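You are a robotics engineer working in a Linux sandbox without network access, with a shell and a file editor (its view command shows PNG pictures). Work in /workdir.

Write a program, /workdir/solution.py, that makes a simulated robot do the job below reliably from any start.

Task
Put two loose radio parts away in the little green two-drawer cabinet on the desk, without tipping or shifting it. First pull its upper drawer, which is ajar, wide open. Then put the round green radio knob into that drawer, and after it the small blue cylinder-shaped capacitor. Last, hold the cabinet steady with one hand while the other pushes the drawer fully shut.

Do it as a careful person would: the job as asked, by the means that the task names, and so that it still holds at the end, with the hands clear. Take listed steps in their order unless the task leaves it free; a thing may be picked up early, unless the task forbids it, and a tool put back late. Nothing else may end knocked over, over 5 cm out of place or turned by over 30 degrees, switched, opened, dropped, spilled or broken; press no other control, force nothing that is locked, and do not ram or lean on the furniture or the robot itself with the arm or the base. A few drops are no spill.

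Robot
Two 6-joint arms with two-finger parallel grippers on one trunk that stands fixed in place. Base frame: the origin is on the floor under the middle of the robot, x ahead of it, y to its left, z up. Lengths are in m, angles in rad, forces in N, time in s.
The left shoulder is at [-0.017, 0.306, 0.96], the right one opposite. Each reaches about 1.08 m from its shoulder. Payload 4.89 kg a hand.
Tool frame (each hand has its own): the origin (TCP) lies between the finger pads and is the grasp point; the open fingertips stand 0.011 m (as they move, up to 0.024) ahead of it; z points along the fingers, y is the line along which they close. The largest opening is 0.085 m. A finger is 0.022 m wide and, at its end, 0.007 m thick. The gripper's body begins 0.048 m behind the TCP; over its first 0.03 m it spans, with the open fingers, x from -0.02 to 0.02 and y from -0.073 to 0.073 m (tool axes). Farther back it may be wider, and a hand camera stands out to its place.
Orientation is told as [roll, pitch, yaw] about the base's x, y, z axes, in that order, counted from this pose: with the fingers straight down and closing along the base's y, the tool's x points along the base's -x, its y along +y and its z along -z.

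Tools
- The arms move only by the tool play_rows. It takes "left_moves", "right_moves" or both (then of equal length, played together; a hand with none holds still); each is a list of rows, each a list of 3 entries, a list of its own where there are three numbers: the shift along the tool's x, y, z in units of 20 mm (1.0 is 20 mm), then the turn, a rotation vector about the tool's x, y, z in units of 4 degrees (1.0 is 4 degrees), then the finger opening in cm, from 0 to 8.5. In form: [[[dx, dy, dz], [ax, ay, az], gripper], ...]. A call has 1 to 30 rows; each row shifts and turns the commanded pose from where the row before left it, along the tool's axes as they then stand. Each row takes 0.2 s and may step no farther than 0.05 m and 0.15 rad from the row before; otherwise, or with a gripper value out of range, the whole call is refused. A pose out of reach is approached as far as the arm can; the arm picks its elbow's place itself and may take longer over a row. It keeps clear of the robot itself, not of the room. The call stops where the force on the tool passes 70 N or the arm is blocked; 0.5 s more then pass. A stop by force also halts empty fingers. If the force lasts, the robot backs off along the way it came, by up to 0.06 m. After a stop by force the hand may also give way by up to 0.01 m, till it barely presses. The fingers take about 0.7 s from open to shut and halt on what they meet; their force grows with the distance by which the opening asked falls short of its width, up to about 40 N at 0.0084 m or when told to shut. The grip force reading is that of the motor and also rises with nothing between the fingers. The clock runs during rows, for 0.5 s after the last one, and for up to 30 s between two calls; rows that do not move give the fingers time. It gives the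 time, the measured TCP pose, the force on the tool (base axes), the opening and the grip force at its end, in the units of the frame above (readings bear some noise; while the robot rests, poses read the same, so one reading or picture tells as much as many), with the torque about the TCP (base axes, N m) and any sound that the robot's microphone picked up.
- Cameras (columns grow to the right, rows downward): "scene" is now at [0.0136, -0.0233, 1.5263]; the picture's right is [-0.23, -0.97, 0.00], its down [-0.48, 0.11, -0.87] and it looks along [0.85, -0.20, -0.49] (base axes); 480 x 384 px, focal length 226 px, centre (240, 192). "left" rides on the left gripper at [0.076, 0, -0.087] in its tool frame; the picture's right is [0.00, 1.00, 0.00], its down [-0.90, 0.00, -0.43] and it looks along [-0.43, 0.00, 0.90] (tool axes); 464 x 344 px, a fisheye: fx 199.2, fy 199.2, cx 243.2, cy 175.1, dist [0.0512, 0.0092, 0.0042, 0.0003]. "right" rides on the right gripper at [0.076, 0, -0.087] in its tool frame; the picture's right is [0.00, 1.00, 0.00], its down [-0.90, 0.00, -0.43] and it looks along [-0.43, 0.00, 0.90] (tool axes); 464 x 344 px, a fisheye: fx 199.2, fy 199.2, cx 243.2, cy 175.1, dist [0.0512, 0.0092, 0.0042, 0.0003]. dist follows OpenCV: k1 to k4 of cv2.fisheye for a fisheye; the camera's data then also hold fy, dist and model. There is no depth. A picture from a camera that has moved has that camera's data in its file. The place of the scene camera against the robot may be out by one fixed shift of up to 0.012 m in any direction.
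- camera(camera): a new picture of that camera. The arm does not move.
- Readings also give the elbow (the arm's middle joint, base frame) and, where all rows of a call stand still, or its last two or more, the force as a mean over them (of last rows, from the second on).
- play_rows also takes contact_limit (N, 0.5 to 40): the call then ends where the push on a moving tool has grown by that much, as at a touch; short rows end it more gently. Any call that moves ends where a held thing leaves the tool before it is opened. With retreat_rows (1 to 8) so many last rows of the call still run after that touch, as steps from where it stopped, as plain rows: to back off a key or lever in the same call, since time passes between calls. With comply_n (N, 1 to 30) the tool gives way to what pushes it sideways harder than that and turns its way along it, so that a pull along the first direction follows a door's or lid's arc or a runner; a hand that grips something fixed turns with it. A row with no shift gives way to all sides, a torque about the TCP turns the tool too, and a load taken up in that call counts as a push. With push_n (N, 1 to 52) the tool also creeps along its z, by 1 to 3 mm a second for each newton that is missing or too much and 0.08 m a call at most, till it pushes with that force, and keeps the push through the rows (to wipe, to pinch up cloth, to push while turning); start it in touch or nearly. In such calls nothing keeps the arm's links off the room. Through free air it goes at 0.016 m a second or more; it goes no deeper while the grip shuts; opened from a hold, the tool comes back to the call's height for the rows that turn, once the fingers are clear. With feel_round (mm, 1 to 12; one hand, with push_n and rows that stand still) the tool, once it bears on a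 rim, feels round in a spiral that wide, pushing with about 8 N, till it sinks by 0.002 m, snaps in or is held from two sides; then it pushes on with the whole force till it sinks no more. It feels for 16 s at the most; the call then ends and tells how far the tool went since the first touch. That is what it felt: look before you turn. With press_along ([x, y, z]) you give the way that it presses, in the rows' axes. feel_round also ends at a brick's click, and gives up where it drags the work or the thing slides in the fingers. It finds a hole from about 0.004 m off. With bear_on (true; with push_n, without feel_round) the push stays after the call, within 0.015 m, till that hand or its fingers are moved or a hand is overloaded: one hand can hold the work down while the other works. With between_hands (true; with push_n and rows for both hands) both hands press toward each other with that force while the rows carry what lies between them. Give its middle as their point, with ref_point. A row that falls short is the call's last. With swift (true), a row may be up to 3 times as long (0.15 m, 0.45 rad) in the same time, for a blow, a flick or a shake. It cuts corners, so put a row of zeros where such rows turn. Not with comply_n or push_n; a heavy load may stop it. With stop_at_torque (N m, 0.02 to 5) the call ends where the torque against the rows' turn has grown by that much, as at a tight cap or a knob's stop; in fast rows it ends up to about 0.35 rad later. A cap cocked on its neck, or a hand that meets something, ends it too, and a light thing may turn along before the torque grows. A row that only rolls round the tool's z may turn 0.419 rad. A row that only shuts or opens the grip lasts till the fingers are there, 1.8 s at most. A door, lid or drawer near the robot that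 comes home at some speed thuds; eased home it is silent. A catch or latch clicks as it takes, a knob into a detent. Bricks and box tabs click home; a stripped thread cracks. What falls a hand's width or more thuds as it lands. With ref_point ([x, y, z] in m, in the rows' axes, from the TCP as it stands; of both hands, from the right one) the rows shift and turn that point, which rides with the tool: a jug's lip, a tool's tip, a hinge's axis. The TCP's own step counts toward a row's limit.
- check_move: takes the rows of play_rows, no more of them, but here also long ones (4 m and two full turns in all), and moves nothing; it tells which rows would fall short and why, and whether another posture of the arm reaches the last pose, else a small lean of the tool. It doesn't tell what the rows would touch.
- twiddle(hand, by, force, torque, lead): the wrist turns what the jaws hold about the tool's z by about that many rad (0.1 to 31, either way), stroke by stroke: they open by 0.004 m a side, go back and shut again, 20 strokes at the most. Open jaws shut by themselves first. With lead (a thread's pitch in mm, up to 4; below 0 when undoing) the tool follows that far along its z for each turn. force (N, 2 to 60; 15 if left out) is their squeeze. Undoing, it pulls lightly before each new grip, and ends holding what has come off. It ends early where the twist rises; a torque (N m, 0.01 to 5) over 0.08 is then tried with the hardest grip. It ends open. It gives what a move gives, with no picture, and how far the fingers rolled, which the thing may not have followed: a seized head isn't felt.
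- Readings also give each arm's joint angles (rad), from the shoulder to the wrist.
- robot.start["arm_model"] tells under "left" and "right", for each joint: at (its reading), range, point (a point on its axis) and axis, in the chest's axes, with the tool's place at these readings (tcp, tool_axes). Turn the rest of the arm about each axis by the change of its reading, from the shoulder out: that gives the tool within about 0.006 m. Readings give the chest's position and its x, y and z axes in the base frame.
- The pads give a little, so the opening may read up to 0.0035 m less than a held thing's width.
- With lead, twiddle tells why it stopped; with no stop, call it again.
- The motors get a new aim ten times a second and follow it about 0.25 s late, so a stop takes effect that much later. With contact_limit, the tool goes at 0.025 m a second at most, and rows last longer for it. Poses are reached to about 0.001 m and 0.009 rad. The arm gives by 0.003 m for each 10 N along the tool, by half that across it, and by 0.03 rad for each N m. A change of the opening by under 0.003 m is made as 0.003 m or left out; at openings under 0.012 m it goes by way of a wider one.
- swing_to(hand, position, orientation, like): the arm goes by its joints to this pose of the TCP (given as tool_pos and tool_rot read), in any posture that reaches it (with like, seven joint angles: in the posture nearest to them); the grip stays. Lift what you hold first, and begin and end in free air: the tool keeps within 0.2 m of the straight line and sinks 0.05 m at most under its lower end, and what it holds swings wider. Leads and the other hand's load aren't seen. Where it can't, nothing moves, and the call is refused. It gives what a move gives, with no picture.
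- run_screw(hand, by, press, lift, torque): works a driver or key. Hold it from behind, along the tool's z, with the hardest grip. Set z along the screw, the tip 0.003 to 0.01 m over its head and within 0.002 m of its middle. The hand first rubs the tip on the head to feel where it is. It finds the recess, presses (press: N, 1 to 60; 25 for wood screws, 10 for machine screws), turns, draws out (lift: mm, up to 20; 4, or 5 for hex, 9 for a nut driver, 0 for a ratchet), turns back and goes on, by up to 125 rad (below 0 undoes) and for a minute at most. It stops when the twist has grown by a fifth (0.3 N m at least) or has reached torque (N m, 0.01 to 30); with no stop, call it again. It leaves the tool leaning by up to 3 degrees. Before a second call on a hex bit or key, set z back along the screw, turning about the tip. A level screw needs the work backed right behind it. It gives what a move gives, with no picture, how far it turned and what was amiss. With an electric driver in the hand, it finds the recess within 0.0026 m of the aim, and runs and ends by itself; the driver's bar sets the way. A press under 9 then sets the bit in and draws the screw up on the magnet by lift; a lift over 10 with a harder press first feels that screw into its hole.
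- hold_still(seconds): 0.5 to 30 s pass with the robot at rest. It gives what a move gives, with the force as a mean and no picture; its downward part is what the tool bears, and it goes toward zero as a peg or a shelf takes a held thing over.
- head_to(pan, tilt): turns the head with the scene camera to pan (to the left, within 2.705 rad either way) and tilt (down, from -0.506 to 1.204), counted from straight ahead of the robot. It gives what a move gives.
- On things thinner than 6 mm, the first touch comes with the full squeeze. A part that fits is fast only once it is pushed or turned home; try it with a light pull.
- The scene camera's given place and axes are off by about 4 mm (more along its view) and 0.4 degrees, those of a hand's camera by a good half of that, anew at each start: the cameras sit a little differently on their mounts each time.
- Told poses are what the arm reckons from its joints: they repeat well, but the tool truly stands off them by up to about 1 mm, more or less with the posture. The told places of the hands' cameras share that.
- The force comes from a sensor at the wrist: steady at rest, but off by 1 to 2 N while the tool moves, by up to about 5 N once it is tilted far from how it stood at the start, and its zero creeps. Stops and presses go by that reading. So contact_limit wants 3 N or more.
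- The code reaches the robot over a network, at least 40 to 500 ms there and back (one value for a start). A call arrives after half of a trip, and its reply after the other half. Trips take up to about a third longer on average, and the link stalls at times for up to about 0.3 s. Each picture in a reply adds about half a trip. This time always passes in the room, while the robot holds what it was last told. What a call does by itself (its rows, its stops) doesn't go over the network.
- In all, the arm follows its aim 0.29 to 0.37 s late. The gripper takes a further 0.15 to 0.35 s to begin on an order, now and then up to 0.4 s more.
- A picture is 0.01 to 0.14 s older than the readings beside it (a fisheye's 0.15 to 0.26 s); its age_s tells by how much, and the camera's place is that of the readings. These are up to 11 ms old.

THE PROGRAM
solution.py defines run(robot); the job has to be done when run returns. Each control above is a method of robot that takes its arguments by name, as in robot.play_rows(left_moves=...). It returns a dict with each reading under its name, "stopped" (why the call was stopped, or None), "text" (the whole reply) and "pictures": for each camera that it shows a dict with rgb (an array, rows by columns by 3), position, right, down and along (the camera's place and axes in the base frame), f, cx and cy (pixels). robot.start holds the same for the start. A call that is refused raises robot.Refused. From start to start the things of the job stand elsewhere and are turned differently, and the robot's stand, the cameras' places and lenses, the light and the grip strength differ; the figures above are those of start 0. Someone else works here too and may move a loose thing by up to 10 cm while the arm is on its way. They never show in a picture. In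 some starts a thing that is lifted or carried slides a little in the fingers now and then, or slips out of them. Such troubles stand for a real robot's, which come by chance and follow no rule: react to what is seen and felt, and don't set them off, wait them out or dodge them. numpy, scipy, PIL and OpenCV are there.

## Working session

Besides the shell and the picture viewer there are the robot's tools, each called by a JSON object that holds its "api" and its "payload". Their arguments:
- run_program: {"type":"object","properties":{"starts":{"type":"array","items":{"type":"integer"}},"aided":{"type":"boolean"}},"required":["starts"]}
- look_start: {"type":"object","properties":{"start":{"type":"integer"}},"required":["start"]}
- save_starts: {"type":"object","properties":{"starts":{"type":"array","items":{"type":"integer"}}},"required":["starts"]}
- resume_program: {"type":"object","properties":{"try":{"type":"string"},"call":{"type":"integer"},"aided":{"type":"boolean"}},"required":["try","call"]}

Start 0 reads:
time_s: 0.0
left_tool_pos: [0.3863, 0.0369, 1.2437]
left_tool_rot: [0.0, 0.0, 0.0]
left_force: [0.0, 0.0, 0.0]
left_torque: [0.0, 0.0, 0.0]
left_width: 0.0853
left_grip_force: 0.1
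left_joint angles: [0.595, 0.014, 0.0, 1.297, 1.311, 1.571, 0.595]
left_elbow: [0.061, 0.4109, 1.3851]
right_tool_pos: [0.4656, -0.4312, 1.1774]
right_tool_rot: [0.0, 0.002, 0.0]
right_force: [0.0, 0.0, 0.0]
right_torque: [0.0, 0.0, 0.0]
right_width: 0.0853
right_grip_force: 0.0
right_joint angles: [-0.363, -0.251, 0.0, 1.7, 1.447, 1.571, -0.365]
right_elbow: [-0.036, -0.3761, 1.3719]
chest position: [-0.0001, 0.0001, 0.9601]
chest axes: [[1.0, 0.0, 0.0], [0.0, 1.0, 0.0], [0.0, 0.0, 1.0]]
head pan, tilt: [-0.23, 0.511]
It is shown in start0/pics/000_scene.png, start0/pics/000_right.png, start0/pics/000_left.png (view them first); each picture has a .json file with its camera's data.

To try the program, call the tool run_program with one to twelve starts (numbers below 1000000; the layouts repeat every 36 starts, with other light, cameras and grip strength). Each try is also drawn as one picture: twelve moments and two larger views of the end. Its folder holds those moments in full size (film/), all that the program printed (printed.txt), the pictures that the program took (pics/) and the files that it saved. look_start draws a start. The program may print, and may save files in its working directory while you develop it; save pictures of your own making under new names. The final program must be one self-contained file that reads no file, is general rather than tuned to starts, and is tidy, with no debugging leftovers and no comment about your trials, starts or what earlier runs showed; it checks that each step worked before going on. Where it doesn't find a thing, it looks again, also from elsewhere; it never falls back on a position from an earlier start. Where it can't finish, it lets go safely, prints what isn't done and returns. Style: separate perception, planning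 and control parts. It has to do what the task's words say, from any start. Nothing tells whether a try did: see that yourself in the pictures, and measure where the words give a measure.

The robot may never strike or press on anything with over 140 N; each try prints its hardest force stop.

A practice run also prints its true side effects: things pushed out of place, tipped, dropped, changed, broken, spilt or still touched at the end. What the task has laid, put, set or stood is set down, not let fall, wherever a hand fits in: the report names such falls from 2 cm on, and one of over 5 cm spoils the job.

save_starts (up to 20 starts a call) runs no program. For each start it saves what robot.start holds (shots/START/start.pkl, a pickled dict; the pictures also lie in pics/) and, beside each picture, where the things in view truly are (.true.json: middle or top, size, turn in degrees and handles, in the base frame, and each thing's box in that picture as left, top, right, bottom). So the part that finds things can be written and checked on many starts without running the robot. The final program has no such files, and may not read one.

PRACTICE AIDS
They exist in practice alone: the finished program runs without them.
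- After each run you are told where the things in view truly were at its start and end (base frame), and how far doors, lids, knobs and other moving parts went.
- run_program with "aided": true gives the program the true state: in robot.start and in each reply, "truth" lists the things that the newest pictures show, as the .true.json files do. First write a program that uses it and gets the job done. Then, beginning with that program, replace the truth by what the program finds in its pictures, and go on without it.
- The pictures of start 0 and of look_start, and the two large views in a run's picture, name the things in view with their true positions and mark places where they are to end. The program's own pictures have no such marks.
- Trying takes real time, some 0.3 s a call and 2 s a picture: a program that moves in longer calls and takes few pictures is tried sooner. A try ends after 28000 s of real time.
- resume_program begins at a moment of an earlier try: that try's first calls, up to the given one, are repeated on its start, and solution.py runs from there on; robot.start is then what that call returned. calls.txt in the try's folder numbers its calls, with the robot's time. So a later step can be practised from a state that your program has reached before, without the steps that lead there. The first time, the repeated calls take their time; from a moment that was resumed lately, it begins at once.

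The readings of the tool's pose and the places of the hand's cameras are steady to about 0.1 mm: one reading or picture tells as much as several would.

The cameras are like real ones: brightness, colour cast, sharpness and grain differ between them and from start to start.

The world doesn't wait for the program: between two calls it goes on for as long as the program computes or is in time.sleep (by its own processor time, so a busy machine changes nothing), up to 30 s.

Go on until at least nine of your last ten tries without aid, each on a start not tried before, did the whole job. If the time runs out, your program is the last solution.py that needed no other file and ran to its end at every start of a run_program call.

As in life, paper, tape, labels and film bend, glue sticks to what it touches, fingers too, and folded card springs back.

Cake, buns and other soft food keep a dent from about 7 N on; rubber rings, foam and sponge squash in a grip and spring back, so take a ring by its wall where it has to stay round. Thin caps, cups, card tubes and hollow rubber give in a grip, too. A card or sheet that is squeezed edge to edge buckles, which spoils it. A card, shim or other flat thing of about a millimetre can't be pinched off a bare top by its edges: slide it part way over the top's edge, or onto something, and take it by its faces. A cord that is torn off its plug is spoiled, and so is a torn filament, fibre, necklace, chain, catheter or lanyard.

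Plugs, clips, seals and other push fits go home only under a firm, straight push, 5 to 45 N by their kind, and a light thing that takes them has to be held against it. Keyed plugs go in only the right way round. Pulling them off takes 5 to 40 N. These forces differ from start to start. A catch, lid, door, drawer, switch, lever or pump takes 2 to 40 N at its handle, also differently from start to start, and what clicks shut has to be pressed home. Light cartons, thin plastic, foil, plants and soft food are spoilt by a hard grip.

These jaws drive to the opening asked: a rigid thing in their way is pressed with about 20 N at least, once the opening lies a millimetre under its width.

```bash
cd /workdir; ls -laR . | head -50; cat start0/pics/*.json; nproc; free -g; python3 --version; python3 -c "import cv2, scipy, numpy; print(cv2.__version__, scipy.__version__, numpy.__version__)"; pip list 2>/dev/null
```

```text
.:
total 16
drwxr-xr-x  4 agent agent 4096 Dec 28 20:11 .
drwxr-xr-x 22 root  root  4096 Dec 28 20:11 ..
drwxr-xr-x  2 agent agent 4096 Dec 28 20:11 pics
drwxr-xr-x  3 agent agent 4096 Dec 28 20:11 start0

./pics:
total 8
drwxr-xr-x 2 agent agent 4096 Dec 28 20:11 .
drwxr-xr-x 4 agent agent 4096 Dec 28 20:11 ..

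./start0:
total 12
drwxr-xr-x 3 agent agent 4096 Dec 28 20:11 .
drwxr-xr-x 4 agent agent 4096 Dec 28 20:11 ..
drwxr-xr-x 2 agent agent 4096 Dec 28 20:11 pics

./start0/pics:
total 732
drwxr-xr-x 2 agent agent   4096 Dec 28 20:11 .
drwxr-xr-x 3 agent agent   4096 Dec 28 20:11 ..
-rw-r--r-- 1 agent agent    269 Jan  1  1970 000_left.json
-rw-r--r-- 1 agent agent 218324 Jan  1  1970 000_left.png
-rw-r--r-- 1 agent agent    266 Jan  1  1970 000_right.json
-rw-r--r-- 1 agent agent 224358 Jan  1  1970 000_right.png
-rw-r--r-- 1 agent agent    198 Jan  1  1970 000_scene.json
-rw-r--r-- 1 agent agent 281476 Jan  1  1970 000_scene.png
{"position": [0.3101, 0.0373, 1.3306], "right": [-0.0, 1.0, -0.0008], "down": [0.9022, 0.0004, 0.4314], "along": [0.4314, -0.0008, -0.9022], "f": 199.2, "cx": 243.2, "cy": 175.1, "fy": 199.2, "dist": [0.0512, 0.0092, 0.0042, 0.0003], "model": "fisheye", "age_s": 0.192}{"position": [0.3901, -0.4308, 1.2637], "right": [-0.002, 1.0, -0.0008], "down": [0.9029, 0.002, 0.43], "along": [0.43, 0.0002, -0.9029], "f": 199.2, "cx": 243.2, "cy": 175.1, "fy": 199.2, "dist": [0.0512, 0.0092, 0.0042, 0.0003], "model": "fisheye", "age_s": 0.168}{"position": [0.0136, -0.0233, 1.5263], "right": [-0.228, -0.9737, 0.0], "down": [-0.4758, 0.1114, -0.8725], "along": [0.8495, -0.199, -0.4886], "f": 226.2, "cx": 240.0, "cy": 192.0, "age_s": 0.038}2
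               total        used        free      shared  buff/cache   available
Mem:               3           0           3           0           0           3
Swap:              0           0           0
Python 3.13.15
4.12.0 1.16.1 2.3.5
```

View /workdir/start0/pics/000_scene.png

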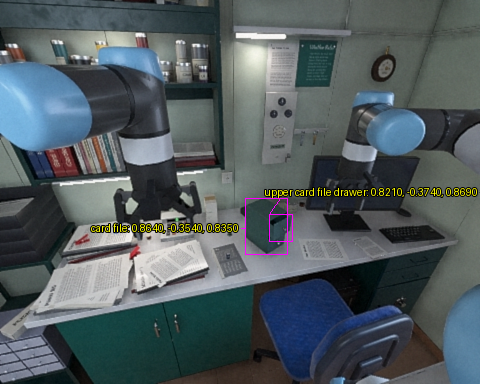

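View /workdir/start0/pics/000_right.png

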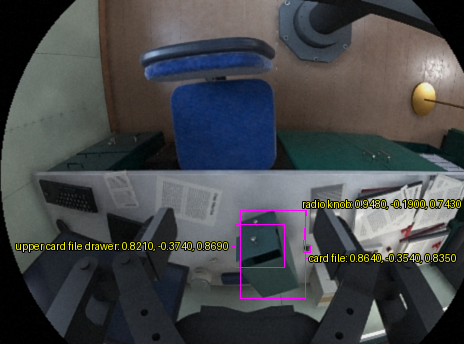

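View /workdir/start0/pics/000_left.png

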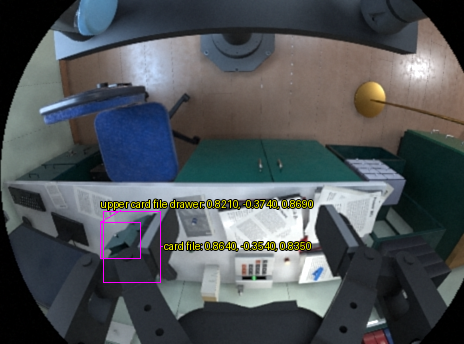

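{"api": "save_starts", "payload": {"starts": [0,1,2,3,4,5,6,7,8,9,10,11,12,13,14,15,16,17]}}

```text
shots/0: start.pkl, pics/000_scene.true.json, pics/000_right.true.json, pics/000_left.true.json
shots/1: start.pkl, pics/000_scene.true.json, pics/000_right.true.json, pics/000_left.true.json
shots/2: start.pkl, pics/000_scene.true.json, pics/000_right.true.json, pics/000_left.true.json
shots/3: start.pkl, pics/000_scene.true.json, pics/000_right.true.json, pics/000_left.true.json
shots/4: start.pkl, pics/000_scene.true.json, pics/000_right.true.json, pics/000_left.true.json
shots/5: start.pkl, pics/000_scene.true.json, pics/000_right.true.json, pics/000_left.true.json
shots/6: start.pkl, pics/000_scene.true.json, pics/000_right.true.json, pics/000_left.true.json
shots/7: start.pkl, pics/000_scene.true.json, pics/000_right.true.json, pics/000_left.true.json
shots/8: start.pkl, pics/000_scene.true.json, pics/000_right.true.json, pics/000_left.true.json
shots/9: start.pkl, pics/000_scene.true.json, pics/000_right.true.json, pics/000_left.true.json
shots/10: start.pkl, pics/000_scene.true.json, pics/000_right.true.json, pics/000_left.true.json
shots/11: start.pkl, pics/000_scene.true.json, pics/000_right.true.json, pics/000_left.true.json
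shots/12: start.pkl, pics/000_scene.true.json, pics/000_right.true.json, pics/000_left.true.json
shots/13: start.pkl, pics/000_scene.true.json, pics/000_right.true.json, pics/000_left.true.json
shots/14: start.pkl, pics/000_scene.true.json, pics/000_right.true.json, pics/000_left.true.json
shots/15: start.pkl, pics/000_scene.true.json, pics/000_right.true.json, pics/000_left.true.json
shots/16: start.pkl, pics/000_scene.true.json, pics/000_right.true.json, pics/000_left.true.json
shots/17: start.pkl, pics/000_scene.true.json, pics/000_right.true.json, pics/000_left.true.json
```

{"api": "look_start", "payload": {"start": 1}}

```text
time_s: 0.0
left_tool_pos: [0.4719, 0.0452, 1.1653]
left_tool_rot: [0.0, -0.002, 0.0]
left_force: [0.0, 0.0, 0.0]
left_torque: [0.0, 0.0, 0.0]
left_width: 0.0853
left_grip_force: 0.1
left_joint angles: [0.496, 0.117, 0.0, 1.391, 1.508, 1.571, 0.496]
left_elbow: [0.1, 0.3899, 1.382]
right_tool_pos: [0.556, -0.4193, 1.2137]
right_tool_rot: [0.0, 0.0, 0.0]
right_force: [0.0, 0.0, 0.0]
right_torque: [0.0, 0.0, 0.0]
right_width: 0.0853
right_grip_force: 0.0
right_joint angles: [-0.272, -0.019, 0.0, 1.408, 1.389, 1.571, -0.272]
right_elbow: [0.0539, -0.411, 1.3852]
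chest position: [0.0, -0.0, 0.96]
chest axes: [[1.0, 0.0, 0.0], [0.0, 1.0, 0.0], [0.0, 0.0, 1.0]]
head pan, tilt: [-0.367, 0.735]
pictures: runs/002_start1/pics/000_scene.png, runs/002_start1/pics/000_right.png, runs/002_start1/pics/000_left.png
```

{"api": "save_starts", "payload": {"starts": [18,19,20,21,22,23,24,25,26,27,28,29,30,31,32,33,34,35]}}

```text
shots/18: start.pkl, pics/000_scene.true.json, pics/000_right.true.json, pics/000_left.true.json
shots/19: start.pkl, pics/000_scene.true.json, pics/000_right.true.json, pics/000_left.true.json
shots/20: start.pkl, pics/000_scene.true.json, pics/000_right.true.json, pics/000_left.true.json
shots/21: start.pkl, pics/000_scene.true.json, pics/000_right.true.json, pics/000_left.true.json
shots/22: start.pkl, pics/000_scene.true.json, pics/000_right.true.json, pics/000_left.true.json
shots/23: start.pkl, pics/000_scene.true.json, pics/000_right.true.json, pics/000_left.true.json
shots/24: start.pkl, pics/000_scene.true.json, pics/000_right.true.json, pics/000_left.true.json
shots/25: start.pkl, pics/000_scene.true.json, pics/000_right.true.json, pics/000_left.true.json
shots/26: start.pkl, pics/000_scene.true.json, pics/000_right.true.json, pics/000_left.true.json
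shots/27: start.pkl, pics/000_scene.true.json, pics/000_right.true.json, pics/000_left.true.json
shots/28: start.pkl, pics/000_scene.true.json, pics/000_right.true.json, pics/000_left.true.json
shots/29: start.pkl, pics/000_scene.true.json, pics/000_right.true.json, pics/000_left.true.json
shots/30: start.pkl, pics/000_scene.true.json, pics/000_right.true.json, pics/000_left.true.json
shots/31: start.pkl, pics/000_scene.true.json, pics/000_right.true.json, pics/000_left.true.json
shots/32: start.pkl, pics/000_scene.true.json, pics/000_right.true.json, pics/000_left.true.json
shots/33: start.pkl, pics/000_scene.true.json, pics/000_right.true.json, pics/000_left.true.json
shots/34: start.pkl, pics/000_scene.true.json, pics/000_right.true.json, pics/000_left.true.json
shots/35: start.pkl, pics/000_scene.true.json, pics/000_right.true.json, pics/000_left.true.json
```

```bash
cd /workdir; cat shots/0/pics/*.true.json; echo; python3 -c "
import pickle
d=pickle.load(open('shots/0/start.pkl','rb'))
for k,v in d.items():
    if k=='pictures':
        for c,p in v.items(): print(c,{a:(b if a!='rgb' else b.shape) for a,b in p.items()})
    else: print(k,repr(v))
"
```

```text
{"time_s": 0.0, "things": [{"name": "upper card file drawer", "centre": [0.821, -0.374, 0.869], "handles": [[0.753, -0.406, 0.883]], "moves": "slides", "axis": [-0.9, -0.43, 0.0], "now": 0.025, "shut_open": [0.0, 0.116], "box": [100, 222, 140, 258]}, {"name": "radio knob", "centre": [0.948, -0.19, 0.743], "size": [0.028, 0.028, 0.017], "yaw": 55.0, "tilt": 0, "foot_top_z": [0.735, 0.752]}, {"name": "card file", "centre": [0.864, -0.354, 0.835], "size": [0.12, 0.16, 0.2], "yaw": -65.0, "tilt": 0, "foot_top_z": [0.735, 0.935], "box": [103, 211, 160, 282]}]}{"time_s": 0.0, "things": [{"name": "upper card file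 drawer", "centre": [0.821, -0.374, 0.869], "handles": [[0.753, -0.406, 0.883]], "moves": "slides", "axis": [-0.9, -0.43, 0.0], "now": 0.025, "shut_open": [0.0, 0.116], "box": [235, 224, 284, 267]}, {"name": "radio knob", "centre": [0.948, -0.19, 0.743], "size": [0.028, 0.028, 0.017], "yaw": 55.0, "tilt": 0, "foot_top_z": [0.735, 0.752], "box": [303, 245, 310, 252]}, {"name": "card file", "centre": [0.864, -0.354, 0.835], "size": [0.12, 0.16, 0.2], "yaw": -65.0, "tilt": 0, "foot_top_z": [0.735, 0.935], "box": [240, 210, 305, 298]}]}{"time_s": 0.0, "things": [{"name": "upper card file drawer", "centre": [0.821, -0.374, 0.869], "handles": [[0.753, -0.406, 0.883]], "moves": "slides", "axis": [-0.9, -0.43, 0.0], "now": 0.025, "shut_open": [0.0, 0.116], "box": [269, 214, 292, 241]}, {"name": "radio knob", "centre": [0.948, -0.19, 0.743], "size": [0.028, 0.028, 0.017], "yaw": 55.0, "tilt": 0, "foot_top_z": [0.735, 0.752]}, {"name": "card file", "centre": [0.864, -0.354, 0.835], "size": [0.12, 0.16, 0.2], "yaw": -65.0, "tilt": 0, "foot_top_z": [0.735, 0.935], "box": [245, 198, 287, 254]}]}
stopped None
text 'time_s: 0.0\nleft_tool_pos: [0.3863, 0.0369, 1.2437]\nleft_tool_rot: [0.0, 0.0, 0.0]\nleft_force: [0.0, 0.0, 0.0]\nleft_torque: [0.0, 0.0, 0.0]\nleft_width: 0.0853\nleft_grip_force: 0.1\nleft_joint angles: [0.595, 0.014, 0.0, 1.297, 1.311, 1.571, 0.595]\nleft_elbow: [0.061, 0.4109, 1.3851]\nright_tool_pos: [0.4656, -0.4312, 1.1774]\nright_tool_rot: [0.0, 0.002, 0.0]\nright_force: [0.0, 0.0, 0.0]\nright_torque: [0.0, 0.0, 0.0]\nright_width: 0.0853\nright_grip_force: 0.0\nright_joint angles: [-0.363, -0.251, 0.0, 1.7, 1.447, 1.571, -0.365]\nright_elbow: [-0.036, -0.3761, 1.3719]\nchest position: [-0.0001, 0.0001, 0.9601]\nchest axes: [[1.0, 0.0, 0.0], [0.0, 1.0, 0.0], [0.0, 0.0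, 1.0]]\nhead pan, tilt: [-0.23, 0.511]'
time_s 0.0
left_tool_pos [0.3863, 0.0369, 1.2437]
left_tool_rot [0.0, 0.0, 0.0]
left_force [0.0, 0.0, 0.0]
left_torque [0.0, 0.0, 0.0]
left_width 0.0853
left_grip_force 0.1
left_joint angles [0.595, 0.014, 0.0, 1.297, 1.311, 1.571, 0.595]
left_elbow [0.061, 0.4109, 1.3851]
right_tool_pos [0.4656, -0.4312, 1.1774]
right_tool_rot [0.0, 0.002, 0.0]
right_force [0.0, 0.0, 0.0]
right_torque [0.0, 0.0, 0.0]
right_width 0.0853
right_grip_force 0.0
right_joint angles [-0.363, -0.251, 0.0, 1.7, 1.447, 1.571, -0.365]
right_elbow [-0.036, -0.3761, 1.3719]
chest position [-0.0001, 0.0001, 0.9601]
chest axes [[1.0, 0.0, 0.0], [0.0, 1.0, 0.0], [0.0, 0.0, 1.0]]
head pan, tilt [-0.23, 0.511]
scene {'position': array([ 0.0136, -0.0233,  1.5263]), 'right': array([-0.228 , -0.9737,  0.    ]), 'down': array([-0.4758,  0.1114, -0.8725]), 'along': array([ 0.8495, -0.199 , -0.4886]), 'f': 226.2, 'cx': 240.0, 'cy': 192.0, 'age_s': 0.038, 'rgb': (384, 480, 3)}
right {'position': array([ 0.3901, -0.4308,  1.2637]), 'right': array([-2.e-03,  1.e+00, -8.e-04]), 'down': array([0.9029, 0.002 , 0.43  ]), 'along': array([ 4.300e-01,  2.000e-04, -9.029e-01]), 'f': 199.2, 'cx': 243.2, 'cy': 175.1, 'fy': 199.2, 'dist': array([0.0512, 0.0092, 0.0042, 0.0003]), 'model': 'fisheye', 'age_s': 0.168, 'rgb': (344, 464, 3)}
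left {'position': array([0.3101, 0.0373, 1.3306]), 'right': array([-0.e+00,  1.e+00, -8.e-04]), 'down': array([9.022e-01, 4.000e-04, 4.314e-01]), 'along': array([ 4.314e-01, -8.000e-04, -9.022e-01]), 'f': 199.2, 'cx': 243.2, 'cy': 175.1, 'fy': 199.2, 'dist': array([0.0512, 0.0092, 0.0042, 0.0003]), 'model': 'fisheye', 'age_s': 0.192, 'rgb': (344, 464, 3)}
arm_model {'left': {'at': [0.59586, 0.01431, 0.0, 1.29661, 1.31144, 1.5708, 0.59516], 'range': [[-2.96706, 2.96706], [-1.65806, 1.95477], [0.0, 0.0], [0.03491, 2.86234], [-1.15192, 4.76475], [-2.96706, 2.96706], [-3.05433, 3.05433]], 'point': [[0.06, 0.42, 0.0], [-0.0174, 0.3058, 0.0], [-0.0174, 0.3058, 0.0], [0.0611, 0.4108, 0.425], [0.3747, 0.1982, 0.5257], [0.3034, 0.0931, 0.5257], [0.3862, 0.0369, 0.4257]], 'axis': [[0.0, 0.0, -1.0], [0.5612, 0.8277, 0.0], [0.0, 0.0, 0.0], [0.5612, 0.8277, 0.0], [-0.5612, -0.8277, 0.0], [0.8277, -0.5612, 0.0005], [-0.0004, 0.0003, 1.0]], 'slides': [False, False, False, False, False, False, False], 'tcp': [0.3863, 0.0369, 0.2837], 'tool_axes': [[-1.0, 0.0007, -0.0004], [0.0007, 1.0, -0.0003], [0.0004, -0.0003, -1.0]]}, 'right': {'at': [-0.3639, -0.25133, 0.0, 1.6996, 1.44723, 1.57115, -0.36442], 'range': [[-2.96706, 2.96706], [-1.65806, 1.95477], [0.0, 0.0], [0.03491, 2.86234], [-1.15192, 4.76475], [-2.96706, 2.96706], [-3.05433, 3.05433]], 'point': [[0.06, -0.42, 0.0], [0.1091, -0.291, 0.0], [0.1091, -0.291, 0.0], [-0.0362, -0.3759, 0.4117], [0.3273, -0.5143, 0.4596], [0.3725, -0.3956, 0.4596], [0.4659, -0.4312, 0.3595]], 'axis': [[0.0, 0.0, 1.0], [0.3559, 0.9345, 0.0], [0.0, 0.0, 0.0], [0.3559, 0.9345, 0.0], [-0.3559, -0.9345, 0.0], [-0.9345, 0.3559, 0.0011], [-0.0011, 0.0001, -1.0]], 'slides': [False, False, False, False, False, False, False], 'tcp': [0.4657, -0.4312, 0.2174], 'tool_axes':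 [[-1.0, -0.0006, 0.0011], [-0.0006, 1.0, 0.0001], [-0.0011, 0.0001, -1.0]]}}
```

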